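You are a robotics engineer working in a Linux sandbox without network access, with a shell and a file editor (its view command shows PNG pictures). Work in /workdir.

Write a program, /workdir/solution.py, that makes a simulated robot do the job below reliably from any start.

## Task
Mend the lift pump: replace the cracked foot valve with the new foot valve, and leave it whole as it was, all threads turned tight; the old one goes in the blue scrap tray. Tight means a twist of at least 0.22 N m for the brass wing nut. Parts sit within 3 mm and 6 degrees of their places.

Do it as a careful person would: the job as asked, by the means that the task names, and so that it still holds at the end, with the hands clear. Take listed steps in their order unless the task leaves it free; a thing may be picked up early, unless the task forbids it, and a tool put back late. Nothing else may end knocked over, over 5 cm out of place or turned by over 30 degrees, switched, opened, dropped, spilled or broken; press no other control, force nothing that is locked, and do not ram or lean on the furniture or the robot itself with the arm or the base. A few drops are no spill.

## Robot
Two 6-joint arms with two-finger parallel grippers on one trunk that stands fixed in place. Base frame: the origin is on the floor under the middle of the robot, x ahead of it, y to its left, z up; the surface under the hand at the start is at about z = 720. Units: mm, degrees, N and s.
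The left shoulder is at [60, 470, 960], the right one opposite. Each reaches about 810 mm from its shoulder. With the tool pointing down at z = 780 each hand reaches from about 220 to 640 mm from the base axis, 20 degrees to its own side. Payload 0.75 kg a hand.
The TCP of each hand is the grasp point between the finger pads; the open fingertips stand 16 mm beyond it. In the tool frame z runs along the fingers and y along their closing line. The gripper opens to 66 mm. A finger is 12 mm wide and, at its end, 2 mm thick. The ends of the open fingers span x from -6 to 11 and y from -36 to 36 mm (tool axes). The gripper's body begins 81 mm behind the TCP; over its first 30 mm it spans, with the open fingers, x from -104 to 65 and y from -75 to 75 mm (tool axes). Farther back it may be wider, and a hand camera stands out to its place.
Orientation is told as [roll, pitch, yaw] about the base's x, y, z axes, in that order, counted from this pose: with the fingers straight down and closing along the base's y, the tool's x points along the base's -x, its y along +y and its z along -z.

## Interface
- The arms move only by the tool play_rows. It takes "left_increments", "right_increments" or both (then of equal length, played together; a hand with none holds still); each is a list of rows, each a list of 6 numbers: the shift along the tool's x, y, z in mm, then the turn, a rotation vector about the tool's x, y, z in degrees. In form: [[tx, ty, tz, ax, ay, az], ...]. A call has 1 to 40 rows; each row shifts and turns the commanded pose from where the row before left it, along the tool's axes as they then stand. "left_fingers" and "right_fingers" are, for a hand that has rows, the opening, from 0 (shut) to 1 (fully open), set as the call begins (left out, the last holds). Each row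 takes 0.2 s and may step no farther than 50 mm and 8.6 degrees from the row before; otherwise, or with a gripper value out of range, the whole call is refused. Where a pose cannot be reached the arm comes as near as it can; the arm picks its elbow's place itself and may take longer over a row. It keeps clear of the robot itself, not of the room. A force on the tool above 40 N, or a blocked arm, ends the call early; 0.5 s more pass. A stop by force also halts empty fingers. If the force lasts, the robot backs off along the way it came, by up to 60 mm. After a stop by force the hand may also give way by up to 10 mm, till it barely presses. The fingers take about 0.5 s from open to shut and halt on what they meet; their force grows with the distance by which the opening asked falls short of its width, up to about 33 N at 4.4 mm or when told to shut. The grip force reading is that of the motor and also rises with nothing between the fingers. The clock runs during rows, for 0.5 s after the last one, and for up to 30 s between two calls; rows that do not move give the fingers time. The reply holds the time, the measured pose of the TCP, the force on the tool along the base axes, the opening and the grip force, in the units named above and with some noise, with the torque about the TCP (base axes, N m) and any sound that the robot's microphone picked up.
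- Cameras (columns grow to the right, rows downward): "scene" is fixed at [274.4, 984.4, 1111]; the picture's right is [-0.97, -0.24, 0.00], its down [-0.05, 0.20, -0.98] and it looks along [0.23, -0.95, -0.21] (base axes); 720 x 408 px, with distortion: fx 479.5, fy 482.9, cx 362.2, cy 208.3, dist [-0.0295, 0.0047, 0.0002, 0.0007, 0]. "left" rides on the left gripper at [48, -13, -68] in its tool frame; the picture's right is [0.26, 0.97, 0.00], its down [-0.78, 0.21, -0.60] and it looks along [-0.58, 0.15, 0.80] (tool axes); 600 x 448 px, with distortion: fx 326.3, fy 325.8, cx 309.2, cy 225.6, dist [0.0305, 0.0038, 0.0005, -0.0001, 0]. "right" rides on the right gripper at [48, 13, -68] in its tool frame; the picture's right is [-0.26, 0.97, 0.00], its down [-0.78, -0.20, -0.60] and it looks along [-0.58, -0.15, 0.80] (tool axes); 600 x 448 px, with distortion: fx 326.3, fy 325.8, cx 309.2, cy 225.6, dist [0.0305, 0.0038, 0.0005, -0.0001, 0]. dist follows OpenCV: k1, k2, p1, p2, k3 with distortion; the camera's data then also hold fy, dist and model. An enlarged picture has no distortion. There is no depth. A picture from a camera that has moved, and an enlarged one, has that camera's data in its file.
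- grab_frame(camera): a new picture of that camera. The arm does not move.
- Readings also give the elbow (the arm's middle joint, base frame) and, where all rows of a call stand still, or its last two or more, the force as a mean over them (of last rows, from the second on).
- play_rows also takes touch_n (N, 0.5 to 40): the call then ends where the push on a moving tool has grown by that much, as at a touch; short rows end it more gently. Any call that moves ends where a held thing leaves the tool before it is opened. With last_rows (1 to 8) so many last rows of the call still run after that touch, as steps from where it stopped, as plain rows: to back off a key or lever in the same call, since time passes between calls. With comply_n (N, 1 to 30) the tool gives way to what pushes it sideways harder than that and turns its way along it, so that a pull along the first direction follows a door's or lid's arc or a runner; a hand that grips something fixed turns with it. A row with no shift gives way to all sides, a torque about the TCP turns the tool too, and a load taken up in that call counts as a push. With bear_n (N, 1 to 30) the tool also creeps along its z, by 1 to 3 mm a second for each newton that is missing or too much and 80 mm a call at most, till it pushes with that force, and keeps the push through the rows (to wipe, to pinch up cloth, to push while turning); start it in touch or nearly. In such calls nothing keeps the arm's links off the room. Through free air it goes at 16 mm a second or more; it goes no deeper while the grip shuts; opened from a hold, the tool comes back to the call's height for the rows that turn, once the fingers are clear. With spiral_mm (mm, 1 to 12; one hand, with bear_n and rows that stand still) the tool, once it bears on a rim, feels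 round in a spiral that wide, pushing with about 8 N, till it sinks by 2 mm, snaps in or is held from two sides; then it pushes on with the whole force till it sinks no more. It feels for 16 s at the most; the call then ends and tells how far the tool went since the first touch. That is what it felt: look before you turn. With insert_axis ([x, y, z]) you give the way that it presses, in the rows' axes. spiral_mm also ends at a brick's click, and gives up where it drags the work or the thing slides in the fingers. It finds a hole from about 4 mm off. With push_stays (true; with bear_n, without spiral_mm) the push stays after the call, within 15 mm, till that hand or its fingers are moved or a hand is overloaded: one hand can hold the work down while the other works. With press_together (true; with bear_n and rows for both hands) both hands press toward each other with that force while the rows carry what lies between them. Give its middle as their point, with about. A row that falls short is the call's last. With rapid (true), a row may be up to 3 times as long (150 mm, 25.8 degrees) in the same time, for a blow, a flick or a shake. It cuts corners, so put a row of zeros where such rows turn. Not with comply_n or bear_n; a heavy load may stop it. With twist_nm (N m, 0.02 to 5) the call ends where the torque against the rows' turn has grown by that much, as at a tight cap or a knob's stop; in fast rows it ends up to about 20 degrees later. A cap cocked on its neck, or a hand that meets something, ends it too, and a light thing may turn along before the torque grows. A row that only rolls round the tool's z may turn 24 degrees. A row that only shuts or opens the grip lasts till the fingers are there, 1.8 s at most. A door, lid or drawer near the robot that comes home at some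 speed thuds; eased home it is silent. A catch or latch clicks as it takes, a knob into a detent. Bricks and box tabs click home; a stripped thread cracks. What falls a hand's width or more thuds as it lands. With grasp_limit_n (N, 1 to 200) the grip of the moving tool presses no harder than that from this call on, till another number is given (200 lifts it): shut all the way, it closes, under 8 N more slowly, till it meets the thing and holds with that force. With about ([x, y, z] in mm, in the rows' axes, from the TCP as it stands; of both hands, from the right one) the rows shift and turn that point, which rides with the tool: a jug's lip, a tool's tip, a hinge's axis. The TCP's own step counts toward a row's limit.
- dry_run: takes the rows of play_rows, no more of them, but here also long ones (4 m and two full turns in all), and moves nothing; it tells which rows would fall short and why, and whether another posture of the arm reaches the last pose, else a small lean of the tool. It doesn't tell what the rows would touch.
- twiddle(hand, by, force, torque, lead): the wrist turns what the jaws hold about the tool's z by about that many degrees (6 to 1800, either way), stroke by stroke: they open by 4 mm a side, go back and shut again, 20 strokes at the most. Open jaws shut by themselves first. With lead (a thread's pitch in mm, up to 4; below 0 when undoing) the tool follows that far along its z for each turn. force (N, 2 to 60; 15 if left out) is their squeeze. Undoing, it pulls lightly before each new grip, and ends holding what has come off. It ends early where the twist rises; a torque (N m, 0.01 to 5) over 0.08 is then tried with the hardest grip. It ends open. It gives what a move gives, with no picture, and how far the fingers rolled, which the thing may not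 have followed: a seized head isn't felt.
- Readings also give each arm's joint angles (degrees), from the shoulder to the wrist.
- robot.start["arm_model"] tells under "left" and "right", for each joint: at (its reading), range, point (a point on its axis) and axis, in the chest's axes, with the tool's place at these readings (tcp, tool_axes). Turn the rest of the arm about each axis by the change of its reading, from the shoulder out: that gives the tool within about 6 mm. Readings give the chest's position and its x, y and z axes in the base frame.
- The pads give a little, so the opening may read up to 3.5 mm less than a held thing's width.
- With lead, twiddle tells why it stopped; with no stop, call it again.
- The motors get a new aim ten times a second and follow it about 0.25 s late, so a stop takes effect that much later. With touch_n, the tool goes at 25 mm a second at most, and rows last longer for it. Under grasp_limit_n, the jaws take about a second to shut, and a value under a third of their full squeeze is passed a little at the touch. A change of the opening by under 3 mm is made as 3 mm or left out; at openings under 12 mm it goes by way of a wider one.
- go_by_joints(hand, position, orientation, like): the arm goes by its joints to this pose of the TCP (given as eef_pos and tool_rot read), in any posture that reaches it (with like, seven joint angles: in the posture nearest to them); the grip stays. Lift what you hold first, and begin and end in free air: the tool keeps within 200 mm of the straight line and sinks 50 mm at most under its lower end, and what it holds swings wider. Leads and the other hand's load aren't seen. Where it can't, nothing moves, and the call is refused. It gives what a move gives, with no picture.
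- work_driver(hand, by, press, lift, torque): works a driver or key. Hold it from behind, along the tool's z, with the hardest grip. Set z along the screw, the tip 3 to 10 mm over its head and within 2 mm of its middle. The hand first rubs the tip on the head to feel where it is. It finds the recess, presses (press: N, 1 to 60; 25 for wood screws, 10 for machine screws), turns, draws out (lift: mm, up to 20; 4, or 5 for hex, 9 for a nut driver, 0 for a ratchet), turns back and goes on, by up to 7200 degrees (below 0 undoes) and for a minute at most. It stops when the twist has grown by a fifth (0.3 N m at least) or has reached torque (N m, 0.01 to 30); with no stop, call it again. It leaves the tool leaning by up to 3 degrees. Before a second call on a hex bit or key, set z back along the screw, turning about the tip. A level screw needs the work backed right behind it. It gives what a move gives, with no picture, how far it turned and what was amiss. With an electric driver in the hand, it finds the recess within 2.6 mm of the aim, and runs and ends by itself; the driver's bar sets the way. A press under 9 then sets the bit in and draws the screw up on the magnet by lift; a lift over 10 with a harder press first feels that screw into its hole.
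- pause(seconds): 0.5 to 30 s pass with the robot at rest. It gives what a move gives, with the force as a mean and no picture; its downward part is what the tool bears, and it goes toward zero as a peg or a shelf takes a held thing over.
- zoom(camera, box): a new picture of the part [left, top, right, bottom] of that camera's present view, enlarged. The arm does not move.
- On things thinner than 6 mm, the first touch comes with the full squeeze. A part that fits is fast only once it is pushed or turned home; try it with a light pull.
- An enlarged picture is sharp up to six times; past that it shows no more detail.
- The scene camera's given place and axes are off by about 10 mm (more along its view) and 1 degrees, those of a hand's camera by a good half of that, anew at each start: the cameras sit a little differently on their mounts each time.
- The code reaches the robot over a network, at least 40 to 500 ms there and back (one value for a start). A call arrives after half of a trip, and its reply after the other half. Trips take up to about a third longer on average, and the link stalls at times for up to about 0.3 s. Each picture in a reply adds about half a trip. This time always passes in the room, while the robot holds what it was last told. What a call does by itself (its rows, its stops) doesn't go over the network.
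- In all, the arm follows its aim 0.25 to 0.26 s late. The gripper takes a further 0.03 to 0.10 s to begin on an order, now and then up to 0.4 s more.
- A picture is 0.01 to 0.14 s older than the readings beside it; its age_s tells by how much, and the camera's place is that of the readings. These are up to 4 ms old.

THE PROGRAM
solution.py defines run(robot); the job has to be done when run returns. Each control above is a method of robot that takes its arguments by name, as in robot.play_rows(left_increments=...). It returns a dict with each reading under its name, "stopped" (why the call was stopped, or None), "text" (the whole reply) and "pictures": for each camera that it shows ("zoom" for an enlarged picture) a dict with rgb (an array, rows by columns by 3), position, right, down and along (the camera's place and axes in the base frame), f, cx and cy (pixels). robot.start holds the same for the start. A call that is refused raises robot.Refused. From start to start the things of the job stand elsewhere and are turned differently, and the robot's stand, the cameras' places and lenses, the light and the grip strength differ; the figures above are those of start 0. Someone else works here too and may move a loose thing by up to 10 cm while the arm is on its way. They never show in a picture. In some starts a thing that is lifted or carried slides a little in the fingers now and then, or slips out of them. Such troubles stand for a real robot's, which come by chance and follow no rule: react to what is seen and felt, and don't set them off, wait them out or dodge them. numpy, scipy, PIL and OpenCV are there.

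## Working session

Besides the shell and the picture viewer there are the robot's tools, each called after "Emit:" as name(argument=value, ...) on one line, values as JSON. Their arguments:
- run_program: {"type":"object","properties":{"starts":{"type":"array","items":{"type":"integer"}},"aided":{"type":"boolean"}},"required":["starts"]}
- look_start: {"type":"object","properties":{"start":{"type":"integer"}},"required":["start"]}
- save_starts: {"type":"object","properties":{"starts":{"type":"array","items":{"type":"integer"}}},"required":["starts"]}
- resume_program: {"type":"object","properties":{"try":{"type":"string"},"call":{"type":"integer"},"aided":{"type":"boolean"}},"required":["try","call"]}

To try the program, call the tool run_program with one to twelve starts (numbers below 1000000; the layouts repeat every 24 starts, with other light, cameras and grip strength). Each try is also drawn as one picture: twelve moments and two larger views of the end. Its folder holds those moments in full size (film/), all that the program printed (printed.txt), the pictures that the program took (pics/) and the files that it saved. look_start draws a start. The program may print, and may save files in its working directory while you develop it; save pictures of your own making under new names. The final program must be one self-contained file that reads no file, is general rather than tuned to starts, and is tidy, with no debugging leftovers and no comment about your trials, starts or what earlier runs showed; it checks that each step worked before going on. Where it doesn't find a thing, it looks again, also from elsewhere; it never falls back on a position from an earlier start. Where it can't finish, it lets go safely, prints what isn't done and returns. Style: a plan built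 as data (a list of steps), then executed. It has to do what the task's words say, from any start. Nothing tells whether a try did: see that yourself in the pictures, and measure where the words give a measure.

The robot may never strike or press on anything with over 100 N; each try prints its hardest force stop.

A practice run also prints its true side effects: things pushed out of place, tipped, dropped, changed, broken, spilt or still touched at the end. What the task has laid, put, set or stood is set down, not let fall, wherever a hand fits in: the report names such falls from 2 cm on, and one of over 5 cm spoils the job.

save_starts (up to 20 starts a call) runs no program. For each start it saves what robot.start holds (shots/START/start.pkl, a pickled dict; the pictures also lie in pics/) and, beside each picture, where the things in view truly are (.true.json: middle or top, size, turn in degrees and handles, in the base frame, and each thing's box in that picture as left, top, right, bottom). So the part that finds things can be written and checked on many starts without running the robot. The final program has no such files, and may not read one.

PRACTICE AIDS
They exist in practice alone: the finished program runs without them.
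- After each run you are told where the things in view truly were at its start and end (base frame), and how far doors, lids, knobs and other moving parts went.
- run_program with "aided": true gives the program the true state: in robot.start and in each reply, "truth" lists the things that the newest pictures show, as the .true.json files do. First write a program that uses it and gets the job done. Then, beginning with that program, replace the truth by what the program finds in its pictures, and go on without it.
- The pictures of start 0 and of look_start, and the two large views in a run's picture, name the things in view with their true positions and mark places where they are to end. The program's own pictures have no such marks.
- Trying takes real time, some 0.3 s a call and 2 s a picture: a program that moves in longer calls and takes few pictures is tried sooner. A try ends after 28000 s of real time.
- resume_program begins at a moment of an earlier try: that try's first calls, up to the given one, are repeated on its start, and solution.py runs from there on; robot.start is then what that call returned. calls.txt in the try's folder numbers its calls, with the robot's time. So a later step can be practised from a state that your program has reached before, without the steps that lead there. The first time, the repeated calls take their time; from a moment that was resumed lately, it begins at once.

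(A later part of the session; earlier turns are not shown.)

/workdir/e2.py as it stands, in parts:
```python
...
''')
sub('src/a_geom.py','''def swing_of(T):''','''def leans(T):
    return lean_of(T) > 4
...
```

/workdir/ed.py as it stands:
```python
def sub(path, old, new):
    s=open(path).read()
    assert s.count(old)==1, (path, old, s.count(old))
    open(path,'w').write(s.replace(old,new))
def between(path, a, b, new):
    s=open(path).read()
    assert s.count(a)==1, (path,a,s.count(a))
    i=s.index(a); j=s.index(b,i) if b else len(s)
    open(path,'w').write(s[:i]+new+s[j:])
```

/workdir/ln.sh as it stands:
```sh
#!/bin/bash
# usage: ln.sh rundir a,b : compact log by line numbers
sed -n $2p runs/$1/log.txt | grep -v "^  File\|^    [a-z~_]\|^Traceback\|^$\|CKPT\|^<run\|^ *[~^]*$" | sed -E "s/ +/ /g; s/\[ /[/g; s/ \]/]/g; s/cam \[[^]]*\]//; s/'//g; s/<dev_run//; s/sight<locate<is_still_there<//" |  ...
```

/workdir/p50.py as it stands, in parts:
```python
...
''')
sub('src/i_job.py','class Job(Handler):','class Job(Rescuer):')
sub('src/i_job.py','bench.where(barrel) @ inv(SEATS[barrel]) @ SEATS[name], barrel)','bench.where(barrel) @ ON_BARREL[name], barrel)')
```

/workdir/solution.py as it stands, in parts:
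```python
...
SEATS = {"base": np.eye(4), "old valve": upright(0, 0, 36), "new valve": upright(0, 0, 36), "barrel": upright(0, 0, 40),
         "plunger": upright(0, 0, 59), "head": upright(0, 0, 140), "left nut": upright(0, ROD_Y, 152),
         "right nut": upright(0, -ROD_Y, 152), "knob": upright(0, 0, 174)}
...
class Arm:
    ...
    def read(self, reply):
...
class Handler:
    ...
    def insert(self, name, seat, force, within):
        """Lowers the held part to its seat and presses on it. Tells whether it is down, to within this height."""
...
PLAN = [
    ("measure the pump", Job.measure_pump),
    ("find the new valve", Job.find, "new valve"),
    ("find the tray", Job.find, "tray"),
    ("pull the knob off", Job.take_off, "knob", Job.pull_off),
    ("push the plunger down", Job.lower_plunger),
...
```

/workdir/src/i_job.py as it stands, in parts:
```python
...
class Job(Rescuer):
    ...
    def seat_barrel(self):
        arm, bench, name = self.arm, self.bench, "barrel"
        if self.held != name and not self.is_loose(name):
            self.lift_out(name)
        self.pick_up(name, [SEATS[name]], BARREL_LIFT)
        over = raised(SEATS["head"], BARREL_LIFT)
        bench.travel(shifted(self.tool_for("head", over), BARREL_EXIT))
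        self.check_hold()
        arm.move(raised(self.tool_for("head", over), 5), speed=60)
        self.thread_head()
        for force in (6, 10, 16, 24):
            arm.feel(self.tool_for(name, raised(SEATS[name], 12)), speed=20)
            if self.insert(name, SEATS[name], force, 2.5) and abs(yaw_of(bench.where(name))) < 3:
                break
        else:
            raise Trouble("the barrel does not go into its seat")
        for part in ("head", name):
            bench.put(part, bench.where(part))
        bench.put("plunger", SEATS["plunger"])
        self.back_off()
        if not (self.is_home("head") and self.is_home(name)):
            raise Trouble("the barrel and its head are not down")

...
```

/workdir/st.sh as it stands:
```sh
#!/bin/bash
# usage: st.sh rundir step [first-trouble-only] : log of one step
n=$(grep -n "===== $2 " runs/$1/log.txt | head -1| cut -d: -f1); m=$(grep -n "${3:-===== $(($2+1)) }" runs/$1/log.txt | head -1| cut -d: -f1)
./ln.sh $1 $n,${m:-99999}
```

```bash
cd /workdir; grep -h -A1 "LOOK check_hold<insert<seat_barrel" runs/05[45]_*/log.txt runs/046_*/log.txt | grep "barrel \[" | sed -E 's/ +/ /g' | cut -c1-50 | tr '\n' ';'; echo; W=170 ./st.sh 055_start343 9 | grep -v "settle\|relax\|back_off" | head -48
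```

```text
 barrel [-1.22 -0.07 41. 0.25] tilt 1 [ 0.32 -0.73; barrel [-0.35 0.58 39.3 -0.09] tilt 0 [0.3 0.07] ; barrel [ 1.64 -0.28 43.88 -0.01] tilt 0 [-0.1 -0.; barrel [-0.58 -0.73 41.37 -1.27] tilt 0 [0.06 0.4; barrel [ 1.37 -0.55 40.97 0.57] tilt 0 [-0.43 -0.; barrel [ 0.24 -0.97 41.58 -0.33] tilt 1 [-0.58 0.; barrel [ 1.77 0.39 44.64 -0.26] tilt 0 [-0.11 -0.; barrel [ 1.04 -0.35 40.64 0.51] tilt 0 [0.04 0.26; barrel [-1.14 1.76 41.05 -0.01] tilt 1 [ 0.33 -0.; barrel [ 1.59 -1.42 39.58 0.31] tilt 1 [-0.46 0.5; barrel [-1.36 0.1 40.97 -1.15] tilt 0 [0.42 0.26]; barrel [-0.06 -2.15 40.53 0.4 ] tilt 1 [0.39 0.7 ; barrel [-1.52 1.37 39.42 0.14] tilt 0 [-0.21 -0.2; barrel [ 0.63 -2.38 40.46 -0.27] tilt 1 [0.34 0.6; barrel [ 1.48 3.12 40.29 2.29] tilt 1 [-1.06 0.66; barrel [-0.09 2.46 39.68 1.4 ] tilt 0 [-0.03 0.29; barrel [ 0.41 1.08 42.01 -0.15] tilt 0 [0.09 0.12; barrel [ 0.98 -1.58 42.34 0.08] tilt 0 [0.29 0.35; barrel [-0.25 0.3 41.27 -0.71] tilt 0 [-0.32 -0.2; barrel [ 0.73 -0.46 41.17 -0.43] tilt 1 [-0.21 -0; barrel [-1.21 0.09 41.21 0.2 ] tilt 0 [0.08 0.16]; barrel [-0.73 0.4 40.31 -0.83] tilt 0 [0.18 0.16]; barrel [ 0.35 -0.4 40.98 -0.25] tilt 0 [-0.03 0.1; barrel [ 0.78 -1.96 40.66 -0.56] tilt 1 [-0.64 0.; barrel [-1.2 -0.36 40.72 -0.06] tilt 0 [0.04 0.3 ; barrel [ 0.28 0.68 40.07 -0.03] tilt 0 [-0.21 -0.; barrel [-1.34 0.11 41.2 -0.41] tilt 0 [0.36 0.2 ]; barrel [ 0.12 -0.6 41.64 -0.11] tilt 1 [-0.03 0.9; barrel [-0.24 -0.09 40.19 -0.01] tilt 0 [-0.19 0.; barrel [ 0.94 -1.32 40.91 -0.79] tilt 0 [0.15 0.3; barrel [ 1.23 0.7 40.25 -0.35] tilt 0 [-0.02 0.11; barrel [ 0.08 0.24 40.6 -0.24] tilt 0 [0.01 0.09]; barrel [-1.62 0.69 40.3 0.2 ] tilt 0 [-0.2 0.13] ; barrel [-0.96 0.75 39.57 -0.02] tilt 0 [-0.12 0.0; barrel [ 0.9 -0.82 40.85 -0.19] tilt 1 [-0.44 0.4;
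===== 9 seat the new valve real 1245
[512] t=941 move<travel<close_in tips [-183.15 -19.32 45.24] yaw 175 q6 86 lean 5.7  F [-10 -11 2] Tz -0.09 w 32.6
[513] LOOK spot<close_in [new valve]  {new valve: (163, 158), base: (0, 0)} 0.1s
 new valve [-179.53 -18.75 0. -3.] tilt 0 [0. 0.]
 truth new foot valve [-178.19 -18.38] z [0. 23.] yaw -96.0 tilt 0
 truth cracked foot valve [-70.71 -302.64] z [4. 27.] yaw 14.0 tilt 0
[517] LOOK spot<close_in [new valve]  {new valve: (169, 162), base: (0, 0)} 0.2s
 new valve [-179.79 -18.9 0. -4.9] tilt 0 [0. 0.]
 truth new foot valve [-178.19 -18.38] z [0. 23.] yaw -96.0 tilt 0
 truth cracked foot valve [-70.71 -302.64] z [4. 27.] yaw 14.0 tilt 0
[520] t=957 feel<close_in<reach_for tips [-182.75 -16.31 15.] yaw 170 q6 81 lean 6.3  F [-9 -10 3] Tz -0.05 w 32.6
[521] t=958 touch_up<close_in<reach_for<pick_up tips [-182.6 -16.71 14.87] yaw 170 q6 81 lean 6.3  F [-7 -7 3] Tz -0.09 w 32.6
[522] t=959 touch_up<close_in<reach_for<pick_up tips [-182.71 -18.59 12.83] yaw 170 q6 81 lean 6.2  F [-6 -6 3] Tz -0.06 w 32.6
[523] t=960 grip<shut_on<reach_for<pick_up tips [-183.02 -18.76 12.84] yaw 170 q6 81 lean 6.3  F [-9 -10 2] Tz -0.06 w 0.0
TROUBLE 9 Trouble(the fingers missed the new valve)
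[528] t=967 move<travel<close_in tips [-182.4 -18.8 53.16] yaw 175 q6 86 lean 6.1  F [10 10 -5] Tz -0.07 w 33.0
[529] LOOK spot<close_in []  {new valve: (107, 33), base: (0, 0)} 1.4s
 truth new foot valve [-147.08 36.77] z [0. 23.] yaw -99.0 tilt 0
[529] LOOK spot<close_in [new valve]  {new valve: (180, 175), base: (0, 0)} 0.1s
 new valve [-148.31 36.96 0. -2.03] tilt 0 [0. 0.]
 truth new foot valve [-147.08 36.77] z [0. 23.] yaw -99.0 tilt 0
TROUBLE 9 Cramped(the hand has no room at the new valve)
[534] t=980 move<travel<close_in tips [-138.64 20.23 71.57] yaw 118 q6 42 lean 21.2  F [-1 0 2] Tz 0.07 w 66.0
[535] LOOK spot<close_in [new valve, base]  {new valve: (130, 122), base: (244, 243)} 0.1s
 new valve [-148.32 37.33 0. -2.71] tilt 0 [0. 0.]
 truth new foot valve [-147.08 36.77] z [0. 23.] yaw -99.0 tilt 0
 truth cracked foot valve [-70.71 -302.64] z [4. 27.] yaw 14.0 tilt 0
[537] LOOK spot<close_in [new valve, base]  {new valve: (140, 137), base: (217, 215)} 0.1s
 new valve [-148.57 37.17 0. -2.19] tilt 0 [0. 0.]
 truth new foot valve [-147.08 36.77] z [0. 23.] yaw -99.0 tilt 0
 truth cracked foot valve [-70.71 -302.64] z [4. 27.] yaw 14.0 tilt 0
[538] t=986 feel<close_in<make_handy tips [-152.66 44.38 7.69] yaw 118 q6 40 lean 21.2  F [-8 -8 3] Tz 0.08 w 66.0
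[539] t=987 touch_up<close_in<make_handy<pick_up tips [-153.59 45.42 7.71] yaw 118 q6 40 lean 21.7  F [3 3 2] Tz 0.01 w 66.0
[540] t=988 touch_up<close_in<make_handy<pick_up tips [-153.96 41.66 5.97] yaw 118 q6 40 lean 20.8  F [-2 -1 3] Tz 0.04 w 66.0
[541] t=989 touch_up<close_in<make_handy<pick_up tips [-154.03 40.68 4.53] yaw 118 q6 40 lean 20.6  F [-7 -5 5] Tz 0.06 w 65.9
[542] t=990 touch_up<close_in<make_handy<pick_up tips [-151.87 44.14 4.42] yaw 118 q6 40 lean 21.4  F [-7 -6 5] Tz 0.11 w 66.0
[543] t=991 touch_up<close_in<make_handy<pick_up tips [-150.54 43.8 4.3] yaw 118 q6 40 lean 21.3  F [-1 -1 2] Tz -0.03 w 66.0
[544] t=992 touch_up<close_in<make_handy<pick_up tips [-147.47 42.55 4.34] yaw 118 q6 40 lean 20.9  F [0 1 2] Tz -0.05 w 66.0
[545] t=993 touch_up<close_in<make_handy<pick_up tips [-147.63 41.94 4.35] yaw 118 q6 40 lean 20.7  F [-6 -6 4] Tz -0.11 w 66.0
[546] t=994 touch_up<close_in<make_handy<pick_up tips [-148.25 41.37 4.47] yaw 118 q6 40 lean 20.5  F [-6 -7 2] Tz 0.09 w 66.0
[547] t=996 grip<make_handy<pick_up<fit_in tips [-152.73 41.86 4.77] yaw 118 q6 40 lean 20.7  F [-1 -2 2] Tz 0.03 w 52.1
[548] t=997 move<make_handy<pick_up tips [-155.81 39.23 36.04] yaw 118 q6 38 lean 20.1  F [10 8 -6] Tz 0.07 w 52.1
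[549] t=1000 move<travel<set_down tips [-143.52 -12.85 42.5] yaw 100 q6 15 lean 18.0  F [10 8 -5] Tz 0.07 w 52.1
[550] t=1002 move<set_down<lay_aside tips [-138.62 -12. 19.36] yaw 100 q6 16 lean 18.4  F [0 2 2] Tz -0.05 w 52.1
[551] t=1003 feel<set_down<lay_aside tips [-136.53 -8.52 4.73] yaw 99 q6 16 lean 18.7  F [-8 -6 5] Tz 0.07 w 52.1
[555] LOOK spot<sight<locate<make_handy<pick_up [new valve, base]  {new valve: (166, 159), base: (280, 256)} 0.1s
 new valve [-135.89 -12.73 0. -18.95] tilt 0 [0. 0.]
 truth new foot valve [-134.35 -12.73] z [0. 23.] yaw -116.0 tilt 0
```

```bash
cd /workdir && python - <<'E'
from ed import *
sub('src/i_job.py','''        for force in (6, 10, 16, 24):
''','''        for force, within in ((6, 1.0), (12, 1.5), (18, 2.0), (24, 2.5)):
''')
sub('src/i_job.py','''self.insert(name, SEATS[name], force, 2.5)''','''self.insert(name, SEATS[name], force, within)''')
E
cat src/[a-i]_*.py > solution.py; cp -r src src_056; cp solution.py final_056.py
cat > lint.py <<'E'
import re,ast
s=open('solution.py').read();t=ast.parse(s)
names=set()
for n in ast.walk(t):
    if isinstance(n,(ast.FunctionDef,ast.ClassDef)): names.add(n.name)
    if isinstance(n,ast.Name) and isinstance(n.ctx,ast.Store) and n.id.isupper(): names.add(n.id)
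    if isinstance(n,ast.alias): names.add(n.asname or n.name)
    if isinstance(n,ast.Attribute) and isinstance(n.ctx,ast.Store): names.add(n.attr)
print('unused',[n for n in names if len(re.findall(r'\b'+re.escape(n)+r'\b',s))<2])
for f in ast.walk(t):
    if isinstance(f,ast.FunctionDef):
        st={n.id for n in ast.walk(f) if isinstance(n,ast.Name) and isinstance(n.ctx,ast.Store)}|{a.arg for a in f.args.args}
        ld={n.id for n in ast.walk(f) if isinstance(n,ast.Name) and isinstance(n.ctx,ast.Load)}
        if st-ld-{'_','self'}: print(f.name,st-ld-{'_','self'})
print('long',[(i+1,len(l)) for i,l in enumerate(s.split('\n')) if len(l)>128]);print(len(s.split('\n')),'lines')
print(re.findall(r'.*(?:TRACE|truth|open\(|pickle|imwrite|log\().*',s))
E
python lint.py; sed -n 1,30p solution.py
```

```text
unused []
long []
2271 lines
['    log, light = np.log(image + 6), image.mean(2)', '    return [*np.geomspace(first, 2.5, 2 + int(np.log(first / 2.5) / 0.4)), 2]']
import re
from typing import NamedTuple

import cv2
import numpy as np
from scipy.spatial import ConvexHull
from scipy.spatial.transform import Rotation as Rot

# ---------------------------------------------------------------- poses (4 x 4; mm and degrees)

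DOWN = np.diag([-1.0, 1.0, -1.0, 1.0])


def pose(shift=(0, 0, 0), turn=(0, 0, 0)):
    T = np.eye(4)
    T[:3, :3] = Rot.from_rotvec(turn, degrees=True).as_matrix()
    T[:3, 3] = shift
    return T


def nudge(x):
    return pose(x[:3], x[3:6])


def upright(x, y, z, yaw=0.0):
    return pose((x, y, z), (0, 0, yaw))


def inv(T):
    out = np.eye(4)
```

```bash
cd /workdir && python - <<'E'
from ed import *
sub('src/a_geom.py','''import re
from typing''','''"""Mends the lift pump: takes it apart, puts the cracked foot valve in the scrap tray, and rebuilds it with the new one.

Every part is found by fitting a model of its shape to the pictures of the hand's camera, and the same fits tell where
the hand truly is. PLAN, at the end, lists the steps; each checks its result and is tried again after a trouble.
"""
import re
from typing''')
E
cat src/[a-i]_*.py > solution.py; rm -r src_056; cp -r src src_056; cp solution.py final_056.py; python lint.py | head -3; python -c "import solution"
```

```text
unused []
long []
2276 lines
```

Emit:
run_program(starts=[1032,1033,1034,1035,1036,1037,1038,1039,1040,1041,1042,1043])

```text
start 1032: the program ran to its end; ended at 1379 s after 821 calls; force stops 0; side effects: none; picture: runs/056_start1032/film.png
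truly, at the start (base frame, mm): new foot valve middle [396.0, 290.0, 732.0], turned -60.0 degrees; pump barrel middle [532.0, 280.0, 810.0], turned -90.0 degrees; pump plunger middle [555.0, 280.0, 844.0], turned -90.0 degrees; pump head middle [555.0, 280.0, 872.0], turned -90.0 degrees; brass wing nut middle [555.0, 332.0, 884.0], turned -90.0 degrees; brass wing nut middle [555.0, 228.0, 884.0], turned -90.0 degrees; red pump knob middle [555.0, 280.0, 913.0], turned -90.0 degrees; blue scrap tray top [480.0, -40.0, 724.0], turned -90.0 degrees; blue scrap tray middle [480.0, -40.0, 734.0], turned -90.0 degrees
truly, at the end (base frame, mm): pump barrel middle [531.0, 281.0, 810.0], turned -90.0 degrees; pump plunger middle [555.0, 281.0, 845.0], turned -91.0 degrees; pump head middle [555.0, 280.0, 872.0], turned -90.0 degrees; brass wing nut middle [555.0, 332.0, 885.0], turned -63.0 degrees; brass wing nut middle [555.0, 228.0, 884.0], turned -117.0 degrees; red pump knob middle [555.0, 280.0, 913.0], turned -92.0 degrees; cracked foot valve middle [484.0, -22.0, 736.0], turned -106.0 degrees; blue scrap tray top [480.0, -40.0, 724.0], turned -90.0 degrees; brass bush middle [375.0, -546.0, 731.0], turned -90.0 degrees; brass bush middle [445.0, -540.0, 731.0], turned -90.0 degrees; pale roller middle [570.0, -547.0, 793.0], turned -90.0 degrees; brass bush middle [375.0, -614.0, 731.0], turned -90.0 degrees; brass bush middle [445.0, -608.0, 731.0], turned -90.0 degrees; pale roller middle [570.0, -625.0, 793.0], turned -90.0 degrees; brass bush middle [375.0, -682.0, 731.0], turned -90.0 degrees; brass bush middle [445.0, -676.0, 731.0], turned -90.0 degrees
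measure the pump
find the new valve
find the tray
pull the knob off
push the plunger down
unscrew the left wing nut
unscrew the right wing nut
lift off the barrel with its head and plunger
lay the cracked valve in the tray
seat the new valve
put the barrel back with its head and plunger
see that the plunger is down
start the left wing nut
run the left wing nut down
start the right wing nut
screw the right wing nut tight
screw the left wing nut tight
try the right wing nut again
put the knob on the plunger
press the knob home
see that the cracked valve lies in the tray
look the pump over
The pump is mended and the cracked valve lies in the tray.

start 1033: the program ran to its end; ended at 1358 s after 763 calls; force stops 0; side effects: none; picture: runs/056_start1033/film.png
truly, at the start (base frame, mm): new foot valve middle [352.0, 366.0, 732.0], turned 127.0 degrees; pump barrel middle [482.0, 330.0, 810.0], turned -90.0 degrees; pump plunger middle [505.0, 330.0, 844.0], turned -90.0 degrees; pump head middle [505.0, 330.0, 872.0], turned -90.0 degrees; brass wing nut middle [505.0, 382.0, 884.0], turned -90.0 degrees; brass wing nut middle [505.0, 278.0, 884.0], turned -90.0 degrees; red pump knob middle [505.0, 330.0, 913.0], turned -90.0 degrees; blue scrap tray top [430.0, 10.0, 724.0], turned -90.0 degrees; blue scrap tray middle [430.0, 10.0, 734.0], turned -90.0 degrees
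truly, at the end (base frame, mm): pump barrel middle [482.0, 329.0, 810.0], turned -91.0 degrees; pump plunger middle [506.0, 329.0, 844.0], turned -90.0 degrees; pump head middle [506.0, 329.0, 872.0], turned -90.0 degrees; brass wing nut middle [505.0, 382.0, 884.0], turned -84.0 degrees; brass wing nut middle [505.0, 278.0, 884.0], turned -21.0 degrees; red pump knob middle [506.0, 329.0, 913.0], turned -82.0 degrees; cracked foot valve middle [428.0, 6.0, 736.0], turned 179.0 degrees; pale roller middle [520.0, -497.0, 793.0], turned -90.0 degrees; brass bush middle [395.0, -490.0, 731.0], turned -90.0 degrees; brass bush middle [325.0, -496.0, 731.0], turned -90.0 degrees; pale roller middle [520.0, -575.0, 793.0], turned -90.0 degrees; brass bush middle [395.0, -558.0, 731.0], turned -90.0 degrees; brass bush middle [325.0, -564.0, 731.0], turned -90.0 degrees; brass bush middle [395.0, -626.0, 731.0], turned -90.0 degrees; dark king roller middle [520.0, -653.0, 805.0], turned -90.0 degrees; brass bush middle [325.0, -632.0, 731.0], turned -90.0 degrees
measure the pump
find the new valve
find the tray
pull the knob off
push the plunger down
unscrew the left wing nut
unscrew the right wing nut
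lift off the barrel with its head and plunger
lay the cracked valve in the tray
seat the new valve
put the barrel back with its head and plunger
see that the plunger is down
start the left wing nut
run the left wing nut down
start the right wing nut
screw the right wing nut tight
screw the left wing nut tight
try the right wing nut again
put the knob on the plunger
press the knob home
see that the cracked valve lies in the tray
look the pump over
The pump is mended and the cracked valve lies in the tray.

start 1034: the program ran to its end; ended at 1344 s after 765 calls; force stops 0; side effects: none; picture: runs/056_start1034/film.png
truly, at the start (base frame, mm): new foot valve middle [391.0, 263.0, 732.0], turned 102.0 degrees; pump barrel middle [532.0, 280.0, 810.0], turned -90.0 degrees; pump plunger middle [555.0, 280.0, 844.0], turned -90.0 degrees; pump head middle [555.0, 280.0, 872.0], turned -90.0 degrees; brass wing nut middle [555.0, 332.0, 884.0], turned -90.0 degrees; brass wing nut middle [555.0, 228.0, 884.0], turned -90.0 degrees; red pump knob middle [555.0, 280.0, 913.0], turned -90.0 degrees; blue scrap tray top [480.0, -40.0, 724.0], turned -90.0 degrees; blue scrap tray middle [480.0, -40.0, 734.0], turned -90.0 degrees
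truly, at the end (base frame, mm): pump barrel middle [531.0, 281.0, 810.0], turned -89.0 degrees; pump plunger middle [555.0, 281.0, 845.0], turned -89.0 degrees; pump head middle [555.0, 280.0, 872.0], turned -90.0 degrees; brass wing nut middle [555.0, 332.0, 884.0], turned 6.0 degrees; brass wing nut middle [555.0, 228.0, 884.0], turned 5.0 degrees; red pump knob middle [555.0, 281.0, 913.0], turned -91.0 degrees; cracked foot valve middle [484.0, -26.0, 736.0], turned -106.0 degrees; brass bush middle [375.0, -546.0, 731.0], turned -90.0 degrees; brass bush middle [445.0, -540.0, 731.0], turned -90.0 degrees; pale roller middle [570.0, -547.0, 793.0], turned -90.0 degrees; brass bush middle [375.0, -614.0, 731.0], turned -90.0 degrees; brass bush middle [445.0, -608.0, 731.0], turned -90.0 degrees; pale roller middle [570.0, -625.0, 793.0], turned -90.0 degrees; brass bush middle [375.0, -682.0, 731.0], turned -90.0 degrees; brass bush middle [445.0, -676.0, 731.0], turned -90.0 degrees; roller holder middle [570.0, -625.0, 734.0], turned -90.0 degrees
measure the pump
find the new valve
find the tray
pull the knob off
push the plunger down
unscrew the left wing nut
unscrew the right wing nut
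lift off the barrel with its head and plunger
lay the cracked valve in the tray
seat the new valve
put the barrel back with its head and plunger
see that the plunger is down
start the left wing nut
run the left wing nut down
start the right wing nut
screw the right wing nut tight
screw the left wing nut tight
try the right wing nut again
put the knob on the plunger
press the knob home
see that the cracked valve lies in the tray
look the pump over
The pump is mended and the cracked valve lies in the tray.

start 1035: the program ran to its end; ended at 1386 s after 693 calls; force stops 0; side effects: none; picture: runs/056_start1035/film.png
truly, at the start (base frame, mm): new foot valve middle [333.0, 363.0, 732.0], turned 94.0 degrees; pump barrel middle [432.0, 280.0, 810.0], turned -90.0 degrees; pump head middle [455.0, 280.0, 872.0], turned -90.0 degrees; brass wing nut middle [455.0, 332.0, 884.0], turned -90.0 degrees; brass wing nut middle [455.0, 228.0, 884.0], turned -90.0 degrees; red pump knob middle [455.0, 280.0, 913.0], turned -90.0 degrees; blue scrap tray top [380.0, -40.0, 724.0], turned -90.0 degrees; pale roller middle [470.0, -547.0, 793.0], turned -90.0 degrees; pale roller middle [470.0, -625.0, 793.0], turned -90.0 degrees; brass bush middle [345.0, -540.0, 731.0], turned -90.0 degrees; brass bush middle [345.0, -608.0, 731.0], turned -90.0 degrees; roller holder middle [470.0, -625.0, 734.0], turned -90.0 degrees; dark king roller middle [470.0, -703.0, 805.0], turned -90.0 degrees; brass bush middle [345.0, -676.0, 731.0], turned -90.0 degrees; brass bush middle [275.0, -682.0, 731.0], turned -90.0 degrees
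truly, at the end (base frame, mm): pump barrel middle [431.0, 280.0, 810.0], turned -91.0 degrees; pump plunger middle [454.0, 280.0, 844.0], turned -91.0 degrees; pump head middle [455.0, 280.0, 872.0], turned -90.0 degrees; brass wing nut middle [455.0, 332.0, 884.0], turned -149.0 degrees; brass wing nut middle [455.0, 228.0, 884.0], turned -85.0 degrees; red pump knob middle [454.0, 280.0, 913.0], turned -91.0 degrees; cracked foot valve middle [378.0, -23.0, 736.0], turned 177.0 degrees; blue scrap tray top [380.0, -40.0, 724.0], turned -90.0 degrees; pale roller middle [470.0, -547.0, 793.0], turned -90.0 degrees; pale roller middle [470.0, -625.0, 793.0], turned -90.0 degrees; brass bush middle [345.0, -540.0, 731.0], turned -90.0 degrees; brass bush middle [345.0, -608.0, 731.0], turned -90.0 degrees; roller holder middle [470.0, -625.0, 734.0], turned -90.0 degrees; dark king roller middle [470.0, -703.0, 805.0], turned -90.0 degrees; brass bush middle [345.0, -676.0, 731.0], turned -90.0 degrees; brass bush middle [275.0, -682.0, 731.0], turned -90.0 degrees
measure the pump
find the new valve
find the tray
pull the knob off
push the plunger down
unscrew the left wing nut
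  a part slipped out of the fingers
unscrew the right wing nut
lift off the barrel with its head and plunger
lay the cracked valve in the tray
seat the new valve
put the barrel back with its head and plunger
see that the plunger is down
start the left wing nut
run the left wing nut down
start the right wing nut
screw the right wing nut tight
screw the left wing nut tight
try the right wing nut again
put the knob on the plunger
press the knob home
see that the cracked valve lies in the tray
look the pump over
The pump is mended and the cracked valve lies in the tray.

start 1036: the program ran to its end; ended at 1502 s after 800 calls; force stops 0; side effects: none; picture: runs/056_start1036/film.png
truly, at the start (base frame, mm): new foot valve middle [381.0, 291.0, 732.0], turned -120.0 degrees; pump barrel middle [532.0, 280.0, 810.0], turned -90.0 degrees; pump head middle [555.0, 280.0, 872.0], turned -90.0 degrees; brass wing nut middle [555.0, 332.0, 884.0], turned -90.0 degrees; brass wing nut middle [555.0, 228.0, 884.0], turned -90.0 degrees; red pump knob middle [555.0, 280.0, 913.0], turned -90.0 degrees; blue scrap tray top [480.0, -40.0, 724.0], turned -90.0 degrees; blue scrap tray middle [480.0, -40.0, 734.0], turned -90.0 degrees
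truly, at the end (base frame, mm): pump barrel middle [531.0, 280.0, 810.0], turned -89.0 degrees; pump plunger middle [554.0, 280.0, 845.0], turned -88.0 degrees; pump head middle [555.0, 280.0, 872.0], turned -90.0 degrees; brass wing nut middle [555.0, 332.0, 885.0], turned 90.0 degrees; brass wing nut middle [555.0, 228.0, 884.0], turned -42.0 degrees; red pump knob middle [555.0, 280.0, 913.0], turned -89.0 degrees; cracked foot valve middle [483.0, -23.0, 736.0], turned -105.0 degrees; blue scrap tray top [480.0, -40.0, 724.0], turned -90.0 degrees; brass bush middle [375.0, -546.0, 731.0], turned -90.0 degrees; brass bush middle [445.0, -540.0, 731.0], turned -90.0 degrees; pale roller middle [570.0, -547.0, 793.0], turned -90.0 degrees; brass bush middle [375.0, -614.0, 731.0], turned -90.0 degrees; brass bush middle [445.0, -608.0, 731.0], turned -90.0 degrees; pale roller middle [570.0, -625.0, 793.0], turned -90.0 degrees; brass bush middle [375.0, -682.0, 731.0], turned -90.0 degrees; brass bush middle [445.0, -676.0, 731.0], turned -90.0 degrees
measure the pump
find the new valve
find the tray
pull the knob off
push the plunger down
unscrew the left wing nut
unscrew the right wing nut
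  the right nut is not in the fingers as it should be
lift off the barrel with its head and plunger
lay the cracked valve in the tray
seat the new valve
put the barrel back with its head and plunger
see that the plunger is down
start the left wing nut
run the left wing nut down
start the right wing nut
screw the right wing nut tight
screw the left wing nut tight
try the right wing nut again
put the knob on the plunger
press the knob home
see that the cracked valve lies in the tray
look the pump over
The pump is mended and the cracked valve lies in the tray.

start 1037: the program ran to its end; ended at 1213 s after 746 calls; force stops 0; side effects: none; picture: runs/056_start1037/film.png
truly, at the start (base frame, mm): new foot valve middle [348.0, 363.0, 732.0], turned -8.0 degrees; pump barrel middle [482.0, 330.0, 810.0], turned -90.0 degrees; pump head middle [505.0, 330.0, 872.0], turned -90.0 degrees; brass wing nut middle [505.0, 382.0, 884.0], turned -90.0 degrees; brass wing nut middle [505.0, 278.0, 884.0], turned -90.0 degrees; red pump knob middle [505.0, 330.0, 913.0], turned -90.0 degrees; blue scrap tray top [430.0, 10.0, 724.0], turned -90.0 degrees; pale roller middle [520.0, -497.0, 793.0], turned -90.0 degrees; brass bush middle [395.0, -490.0, 731.0], turned -90.0 degrees; pale roller middle [520.0, -575.0, 793.0], turned -90.0 degrees; brass bush middle [325.0, -496.0, 731.0], turned -90.0 degrees; brass bush middle [395.0, -558.0, 731.0], turned -90.0 degrees; brass bush middle [325.0, -564.0, 731.0], turned -90.0 degrees; dark king roller middle [520.0, -653.0, 805.0], turned -90.0 degrees; brass bush middle [395.0, -626.0, 731.0], turned -90.0 degrees; roller holder middle [520.0, -575.0, 734.0], turned -90.0 degrees
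truly, at the end (base frame, mm): pump barrel middle [481.0, 331.0, 810.0], turned -90.0 degrees; pump plunger middle [504.0, 331.0, 844.0], turned -90.0 degrees; pump head middle [505.0, 331.0, 872.0], turned -90.0 degrees; brass wing nut middle [505.0, 382.0, 884.0], turned 35.0 degrees; brass wing nut middle [505.0, 278.0, 884.0], turned -49.0 degrees; red pump knob middle [504.0, 331.0, 913.0], turned -91.0 degrees; cracked foot valve middle [429.0, 13.0, 736.0], turned 179.0 degrees; pale roller middle [520.0, -497.0, 793.0], turned -90.0 degrees; brass bush middle [395.0, -490.0, 731.0], turned -90.0 degrees; pale roller middle [520.0, -575.0, 793.0], turned -90.0 degrees; brass bush middle [325.0, -496.0, 731.0], turned -90.0 degrees; brass bush middle [395.0, -558.0, 731.0], turned -90.0 degrees; brass bush middle [325.0, -564.0, 731.0], turned -90.0 degrees; dark king roller middle [520.0, -653.0, 805.0], turned -90.0 degrees; brass bush middle [395.0, -626.0, 731.0], turned -90.0 degrees; roller holder middle [520.0, -575.0, 734.0], turned -90.0 degrees
measure the pump
find the new valve
find the tray
pull the knob off
push the plunger down
unscrew the left wing nut
unscrew the right wing nut
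lift off the barrel with its head and plunger
lay the cracked valve in the tray
seat the new valve
put the barrel back with its head and plunger
see that the plunger is down
start the left wing nut
run the left wing nut down
start the right wing nut
screw the right wing nut tight
screw the left wing nut tight
try the right wing nut again
put the knob on the plunger
press the knob home
see that the cracked valve lies in the tray
look the pump over
The pump is mended and the cracked valve lies in the tray.

start 1038: the program ran to its end; ended at 1157 s after 690 calls; force stops 0; side effects: none; picture: runs/056_start1038/film.png
truly, at the start (base frame, mm): new foot valve middle [339.0, 378.0, 732.0], turned 66.0 degrees; pump barrel middle [482.0, 330.0, 810.0], turned -90.0 degrees; pump head middle [505.0, 330.0, 872.0], turned -90.0 degrees; brass wing nut middle [505.0, 382.0, 884.0], turned -90.0 degrees; brass wing nut middle [505.0, 278.0, 884.0], turned -90.0 degrees; red pump knob middle [505.0, 330.0, 913.0], turned -90.0 degrees; pale roller middle [520.0, -497.0, 793.0], turned -90.0 degrees; brass bush middle [395.0, -490.0, 731.0], turned -90.0 degrees; pale roller middle [520.0, -575.0, 793.0], turned -90.0 degrees; brass bush middle [325.0, -496.0, 731.0], turned -90.0 degrees; brass bush middle [395.0, -558.0, 731.0], turned -90.0 degrees; brass bush middle [325.0, -564.0, 731.0], turned -90.0 degrees; dark king roller middle [520.0, -653.0, 805.0], turned -90.0 degrees; brass bush middle [395.0, -626.0, 731.0], turned -90.0 degrees; roller holder middle [520.0, -575.0, 734.0], turned -90.0 degrees; brass bush middle [325.0, -632.0, 731.0], turned -90.0 degrees
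truly, at the end (base frame, mm): pump barrel middle [482.0, 330.0, 810.0], turned -90.0 degrees; pump plunger middle [505.0, 330.0, 844.0], turned -91.0 degrees; pump head middle [504.0, 330.0, 872.0], turned -90.0 degrees; brass wing nut middle [505.0, 382.0, 884.0], turned 11.0 degrees; brass wing nut middle [505.0, 278.0, 884.0], turned -4.0 degrees; red pump knob middle [505.0, 330.0, 913.0], turned -87.0 degrees; cracked foot valve middle [429.0, 8.0, 736.0], turned 179.0 degrees; pale roller middle [520.0, -497.0, 793.0], turned -90.0 degrees; brass bush middle [395.0, -490.0, 731.0], turned -90.0 degrees; pale roller middle [520.0, -575.0, 793.0], turned -90.0 degrees; brass bush middle [325.0, -496.0, 731.0], turned -90.0 degrees; brass bush middle [395.0, -558.0, 731.0], turned -90.0 degrees; brass bush middle [325.0, -564.0, 731.0], turned -90.0 degrees; dark king roller middle [520.0, -653.0, 805.0], turned -90.0 degrees; brass bush middle [395.0, -626.0, 731.0], turned -90.0 degrees; roller holder middle [520.0, -575.0, 734.0], turned -90.0 degrees
measure the pump
find the new valve
find the tray
pull the knob off
push the plunger down
unscrew the left wing nut
unscrew the right wing nut
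lift off the barrel with its head and plunger
lay the cracked valve in the tray
seat the new valve
put the barrel back with its head and plunger
see that the plunger is down
start the left wing nut
run the left wing nut down
start the right wing nut
screw the right wing nut tight
screw the left wing nut tight
try the right wing nut again
put the knob on the plunger
press the knob home
see that the cracked valve lies in the tray
look the pump over
The pump is mended and the cracked valve lies in the tray.

start 1039: the program ran to its end; ended at 2174 s after 1092 calls; force stops 0; side effects: none; picture: runs/056_start1039/film.png
truly, at the start (base frame, mm): new foot valve middle [416.0, -46.0, 732.0], turned 129.0 degrees; pump barrel middle [539.0, -143.0, 810.0], turned -135.0 degrees; pump head middle [555.0, -159.0, 872.0], turned -135.0 degrees; brass wing nut middle [592.0, -122.0, 884.0], turned -135.0 degrees; brass wing nut middle [518.0, -196.0, 884.0], turned -135.0 degrees; red pump knob middle [555.0, -159.0, 913.0], turned -135.0 degrees; blue scrap tray top [276.0, -332.0, 724.0], turned -135.0 degrees; blue scrap tray middle [276.0, -332.0, 734.0], turned -135.0 degrees
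truly, at the end (base frame, mm): new foot valve middle [555.0, -158.0, 768.0], turned -167.0 degrees; pump barrel middle [539.0, -144.0, 810.0], turned -135.0 degrees; pump plunger middle [555.0, -160.0, 845.0], turned -133.0 degrees; pump head middle [554.0, -160.0, 872.0], turned -135.0 degrees; brass wing nut middle [592.0, -122.0, 885.0], turned 135.0 degrees; brass wing nut middle [518.0, -196.0, 884.0], turned -105.0 degrees; red pump knob middle [554.0, -160.0, 913.0], turned -137.0 degrees; cracked foot valve middle [285.0, -334.0, 736.0], turned 150.0 degrees; blue scrap tray top [276.0, -332.0, 724.0], turned -135.0 degrees; blue scrap tray middle [276.0, -332.0, 734.0], turned -135.0 degrees; leaflet middle [793.0, -250.0, 853.0], turned -136.0 degrees
measure the pump
find the new valve
find the tray
pull the knob off
push the plunger down
unscrew the left wing nut
unscrew the right wing nut
lift off the barrel with its head and plunger
lay the cracked valve in the tray
seat the new valve
put the barrel back with its head and plunger
see that the plunger is down
start the left wing nut
run the left wing nut down
start the right wing nut
screw the right wing nut tight
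screw the left wing nut tight
  the fingers slid off the left nut
try the right wing nut again
put the knob on the plunger
press the knob home
see that the cracked valve lies in the tray
look the pump over
The pump is mended and the cracked valve lies in the tray.

start 1040: the program ran to its end; ended at 1248 s after 764 calls; force stops 0; side effects: none; picture: runs/056_start1040/film.png
truly, at the start (base frame, mm): new foot valve middle [297.0, 396.0, 732.0], turned -133.0 degrees; pump barrel middle [532.0, 280.0, 810.0], turned -90.0 degrees; pump plunger middle [555.0, 280.0, 844.0], turned -90.0 degrees; pump head middle [555.0, 280.0, 872.0], turned -90.0 degrees; brass wing nut middle [555.0, 332.0, 884.0], turned -90.0 degrees; brass wing nut middle [555.0, 228.0, 884.0], turned -90.0 degrees; red pump knob middle [555.0, 280.0, 913.0], turned -90.0 degrees; blue scrap tray top [480.0, -40.0, 724.0], turned -90.0 degrees; brass bush middle [375.0, -546.0, 731.0], turned -90.0 degrees; brass bush middle [445.0, -540.0, 731.0], turned -90.0 degrees; pale roller middle [570.0, -547.0, 793.0], turned -90.0 degrees; brass bush middle [375.0, -614.0, 731.0], turned -90.0 degrees; brass bush middle [445.0, -608.0, 731.0], turned -90.0 degrees; pale roller middle [570.0, -625.0, 793.0], turned -90.0 degrees; brass bush middle [445.0, -676.0, 731.0], turned -90.0 degrees; brass bush middle [375.0, -682.0, 731.0], turned -90.0 degrees
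truly, at the end (base frame, mm): pump barrel middle [533.0, 280.0, 810.0], turned -90.0 degrees; pump plunger middle [556.0, 280.0, 845.0], turned -91.0 degrees; pump head middle [556.0, 280.0, 872.0], turned -90.0 degrees; brass wing nut middle [555.0, 332.0, 885.0], turned 67.0 degrees; brass wing nut middle [555.0, 228.0, 884.0], turned -43.0 degrees; red pump knob middle [556.0, 280.0, 913.0], turned -92.0 degrees; cracked foot valve middle [487.0, -24.0, 736.0], turned -105.0 degrees; blue scrap tray top [480.0, -40.0, 724.0], turned -90.0 degrees; brass bush middle [375.0, -546.0, 731.0], turned -90.0 degrees; brass bush middle [445.0, -540.0, 731.0], turned -90.0 degrees; pale roller middle [570.0, -547.0, 793.0], turned -90.0 degrees; brass bush middle [375.0, -614.0, 731.0], turned -90.0 degrees; brass bush middle [445.0, -608.0, 731.0], turned -90.0 degrees; pale roller middle [570.0, -625.0, 793.0], turned -90.0 degrees; brass bush middle [445.0, -676.0, 731.0], turned -90.0 degrees; brass bush middle [375.0, -682.0, 731.0], turned -90.0 degrees
measure the pump
find the new valve
find the tray
pull the knob off
push the plunger down
unscrew the left wing nut
unscrew the right wing nut
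lift off the barrel with its head and plunger
lay the cracked valve in the tray
seat the new valve
put the barrel back with its head and plunger
see that the plunger is down
start the left wing nut
run the left wing nut down
start the right wing nut
screw the right wing nut tight
screw the left wing nut tight
try the right wing nut again
put the knob on the plunger
press the knob home
see that the cracked valve lies in the tray
look the pump over
The pump is mended and the cracked valve lies in the tray.

start 1041: the program ran to its end; ended at 1111 s after 666 calls; force stops 0; side effects: none; picture: runs/056_start1041/film.png
truly, at the start (base frame, mm): new foot valve middle [301.0, 359.0, 732.0], turned -111.0 degrees; pump barrel middle [432.0, 330.0, 810.0], turned -90.0 degrees; pump plunger middle [455.0, 330.0, 844.0], turned -90.0 degrees; pump head middle [455.0, 330.0, 872.0], turned -90.0 degrees; brass wing nut middle [455.0, 382.0, 884.0], turned -90.0 degrees; brass wing nut middle [455.0, 278.0, 884.0], turned -90.0 degrees; red pump knob middle [455.0, 330.0, 913.0], turned -90.0 degrees; blue scrap tray top [380.0, 10.0, 724.0], turned -90.0 degrees; pale roller middle [470.0, -497.0, 793.0], turned -90.0 degrees; pale roller middle [470.0, -575.0, 793.0], turned -90.0 degrees; brass bush middle [345.0, -490.0, 731.0], turned -90.0 degrees; brass bush middle [345.0, -558.0, 731.0], turned -90.0 degrees; dark king roller middle [470.0, -653.0, 805.0], turned -90.0 degrees; brass bush middle [275.0, -496.0, 731.0], turned -90.0 degrees; roller holder middle [470.0, -575.0, 734.0], turned -90.0 degrees; brass bush middle [275.0, -564.0, 731.0], turned -90.0 degrees
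truly, at the end (base frame, mm): pump barrel middle [431.0, 330.0, 810.0], turned -90.0 degrees; pump plunger middle [454.0, 330.0, 844.0], turned -88.0 degrees; pump head middle [454.0, 330.0, 872.0], turned -90.0 degrees; brass wing nut middle [455.0, 382.0, 884.0], turned -6.0 degrees; brass wing nut middle [455.0, 278.0, 884.0], turned -50.0 degrees; red pump knob middle [454.0, 329.0, 913.0], turned -83.0 degrees; cracked foot valve middle [385.0, 6.0, 736.0], turned -167.0 degrees; blue scrap tray top [380.0, 10.0, 724.0], turned -90.0 degrees; pale roller middle [470.0, -497.0, 793.0], turned -90.0 degrees; pale roller middle [470.0, -575.0, 793.0], turned -90.0 degrees; brass bush middle [345.0, -490.0, 731.0], turned -90.0 degrees; brass bush middle [345.0, -558.0, 731.0], turned -90.0 degrees; dark king roller middle [470.0, -653.0, 805.0], turned -90.0 degrees; brass bush middle [275.0, -496.0, 731.0], turned -90.0 degrees; roller holder middle [470.0, -575.0, 734.0], turned -90.0 degrees; brass bush middle [275.0, -564.0, 731.0], turned -90.0 degrees
measure the pump
find the new valve
find the tray
pull the knob off
push the plunger down
unscrew the left wing nut
unscrew the right wing nut
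lift off the barrel with its head and plunger
lay the cracked valve in the tray
seat the new valve
put the barrel back with its head and plunger
see that the plunger is down
start the left wing nut
run the left wing nut down
start the right wing nut
screw the right wing nut tight
screw the left wing nut tight
try the right wing nut again
put the knob on the plunger
press the knob home
see that the cracked valve lies in the tray
look the pump over
The pump is mended and the cracked valve lies in the tray.

start 1042: the program ran to its end; ended at 1372 s after 698 calls; force stops 0; side effects: none; picture: runs/056_start1042/film.png
truly, at the start (base frame, mm): new foot valve middle [262.0, 393.0, 732.0], turned 23.0 degrees; pump barrel middle [482.0, 330.0, 810.0], turned -90.0 degrees; pump head middle [505.0, 330.0, 872.0], turned -90.0 degrees; brass wing nut middle [505.0, 382.0, 884.0], turned -90.0 degrees; brass wing nut middle [505.0, 278.0, 884.0], turned -90.0 degrees; red pump knob middle [505.0, 330.0, 913.0], turned -90.0 degrees; blue scrap tray top [430.0, 10.0, 724.0], turned -90.0 degrees; pale roller middle [520.0, -497.0, 793.0], turned -90.0 degrees; brass bush middle [395.0, -490.0, 731.0], turned -90.0 degrees; pale roller middle [520.0, -575.0, 793.0], turned -90.0 degrees; brass bush middle [395.0, -558.0, 731.0], turned -90.0 degrees; brass bush middle [325.0, -564.0, 731.0], turned -90.0 degrees; dark king roller middle [520.0, -653.0, 805.0], turned -90.0 degrees; brass bush middle [395.0, -626.0, 731.0], turned -90.0 degrees; roller holder middle [520.0, -575.0, 734.0], turned -90.0 degrees; brass bush middle [325.0, -632.0, 731.0], turned -90.0 degrees
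truly, at the end (base frame, mm): pump barrel middle [482.0, 329.0, 810.0], turned -89.0 degrees; pump plunger middle [505.0, 330.0, 844.0], turned -89.0 degrees; pump head middle [505.0, 330.0, 872.0], turned -90.0 degrees; brass wing nut middle [505.0, 382.0, 884.0], turned 26.0 degrees; brass wing nut middle [505.0, 278.0, 884.0], turned -5.0 degrees; red pump knob middle [505.0, 330.0, 913.0], turned -44.0 degrees; cracked foot valve middle [430.0, 8.0, 736.0], turned 179.0 degrees; blue scrap tray top [430.0, 10.0, 724.0], turned -90.0 degrees; pale roller middle [520.0, -497.0, 793.0], turned -90.0 degrees; brass bush middle [395.0, -490.0, 731.0], turned -90.0 degrees; pale roller middle [520.0, -575.0, 793.0], turned -90.0 degrees; brass bush middle [395.0, -558.0, 731.0], turned -90.0 degrees; brass bush middle [325.0, -564.0, 731.0], turned -90.0 degrees; dark king roller middle [520.0, -653.0, 805.0], turned -90.0 degrees; brass bush middle [395.0, -626.0, 731.0], turned -90.0 degrees; roller holder middle [520.0, -575.0, 734.0], turned -90.0 degrees
measure the pump
find the new valve
find the tray
pull the knob off
push the plunger down
unscrew the left wing nut
unscrew the right wing nut
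lift off the barrel with its head and plunger
lay the cracked valve in the tray
seat the new valve
put the barrel back with its head and plunger
see that the plunger is down
start the left wing nut
run the left wing nut down
start the right wing nut
screw the right wing nut tight
screw the left wing nut tight
try the right wing nut again
put the knob on the plunger
press the knob home
see that the cracked valve lies in the tray
look the pump over
The pump is mended and the cracked valve lies in the tray.

start 1043: the program ran to its end; ended at 1237 s after 682 calls; force stops 0; side effects: none; picture: runs/056_start1043/film.png
truly, at the start (base frame, mm): new foot valve middle [363.0, 324.0, 732.0], turned 148.0 degrees; pump barrel middle [482.0, 330.0, 810.0], turned -90.0 degrees; pump head middle [505.0, 330.0, 872.0], turned -90.0 degrees; brass wing nut middle [505.0, 382.0, 884.0], turned -90.0 degrees; brass wing nut middle [505.0, 278.0, 884.0], turned -90.0 degrees; red pump knob middle [505.0, 330.0, 913.0], turned -90.0 degrees; pale roller middle [520.0, -497.0, 793.0], turned -90.0 degrees; brass bush middle [395.0, -490.0, 731.0], turned -90.0 degrees; pale roller middle [520.0, -575.0, 793.0], turned -90.0 degrees; brass bush middle [325.0, -496.0, 731.0], turned -90.0 degrees; brass bush middle [395.0, -558.0, 731.0], turned -90.0 degrees; brass bush middle [325.0, -564.0, 731.0], turned -90.0 degrees; dark king roller middle [520.0, -653.0, 805.0], turned -90.0 degrees; brass bush middle [395.0, -626.0, 731.0], turned -90.0 degrees; roller holder middle [520.0, -575.0, 734.0], turned -90.0 degrees; brass bush middle [325.0, -632.0, 731.0], turned -90.0 degrees
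truly, at the end (base frame, mm): pump barrel middle [481.0, 329.0, 810.0], turned -90.0 degrees; pump plunger middle [504.0, 329.0, 844.0], turned -90.0 degrees; pump head middle [505.0, 329.0, 872.0], turned -90.0 degrees; brass wing nut middle [505.0, 382.0, 884.0], turned 41.0 degrees; brass wing nut middle [505.0, 278.0, 884.0], turned -112.0 degrees; red pump knob middle [504.0, 329.0, 913.0], turned -108.0 degrees; cracked foot valve middle [437.0, 8.0, 736.0], turned -165.0 degrees; pale roller middle [520.0, -497.0, 793.0], turned -90.0 degrees; brass bush middle [395.0, -490.0, 731.0], turned -90.0 degrees; pale roller middle [520.0, -575.0, 793.0], turned -90.0 degrees; brass bush middle [325.0, -496.0, 731.0], turned -90.0 degrees; brass bush middle [395.0, -558.0, 731.0], turned -90.0 degrees; brass bush middle [325.0, -564.0, 731.0], turned -90.0 degrees; dark king roller middle [520.0, -653.0, 805.0], turned -90.0 degrees; brass bush middle [395.0, -626.0, 731.0], turned -90.0 degrees; roller holder middle [520.0, -575.0, 734.0], turned -90.0 degrees
measure the pump
find the new valve
find the tray
pull the knob off
push the plunger down
unscrew the left wing nut
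unscrew the right wing nut
lift off the barrel with its head and plunger
lay the cracked valve in the tray
seat the new valve
put the barrel back with its head and plunger
see that the plunger is down
start the left wing nut
run the left wing nut down
start the right wing nut
screw the right wing nut tight
screw the left wing nut tight
try the right wing nut again
put the knob on the plunger
press the knob home
see that the cracked valve lies in the tray
look the pump over
The pump is mended and the cracked valve lies in the tray.
```

```bash
cd /workdir && cmp solution.py final_056.py && echo same && wc -l solution.py && python -c "import ast;ast.parse(open('solution.py').read());print('ok')" && ls -d runs/056_* && grep -n "open(\|imwrite\|np.save\|np.load\|pickle\|truth" solution.py | head; ls runs/056_start1039
```

```text
same
2275 solution.py
ok
runs/056_start1032
runs/056_start1033
runs/056_start1034
runs/056_start1035
runs/056_start1036
runs/056_start1037
runs/056_start1038
runs/056_start1039
runs/056_start1040
runs/056_start1041
runs/056_start1042
runs/056_start1043
calls.txt
film
film.png
pics
printed.txt
solution.py
```

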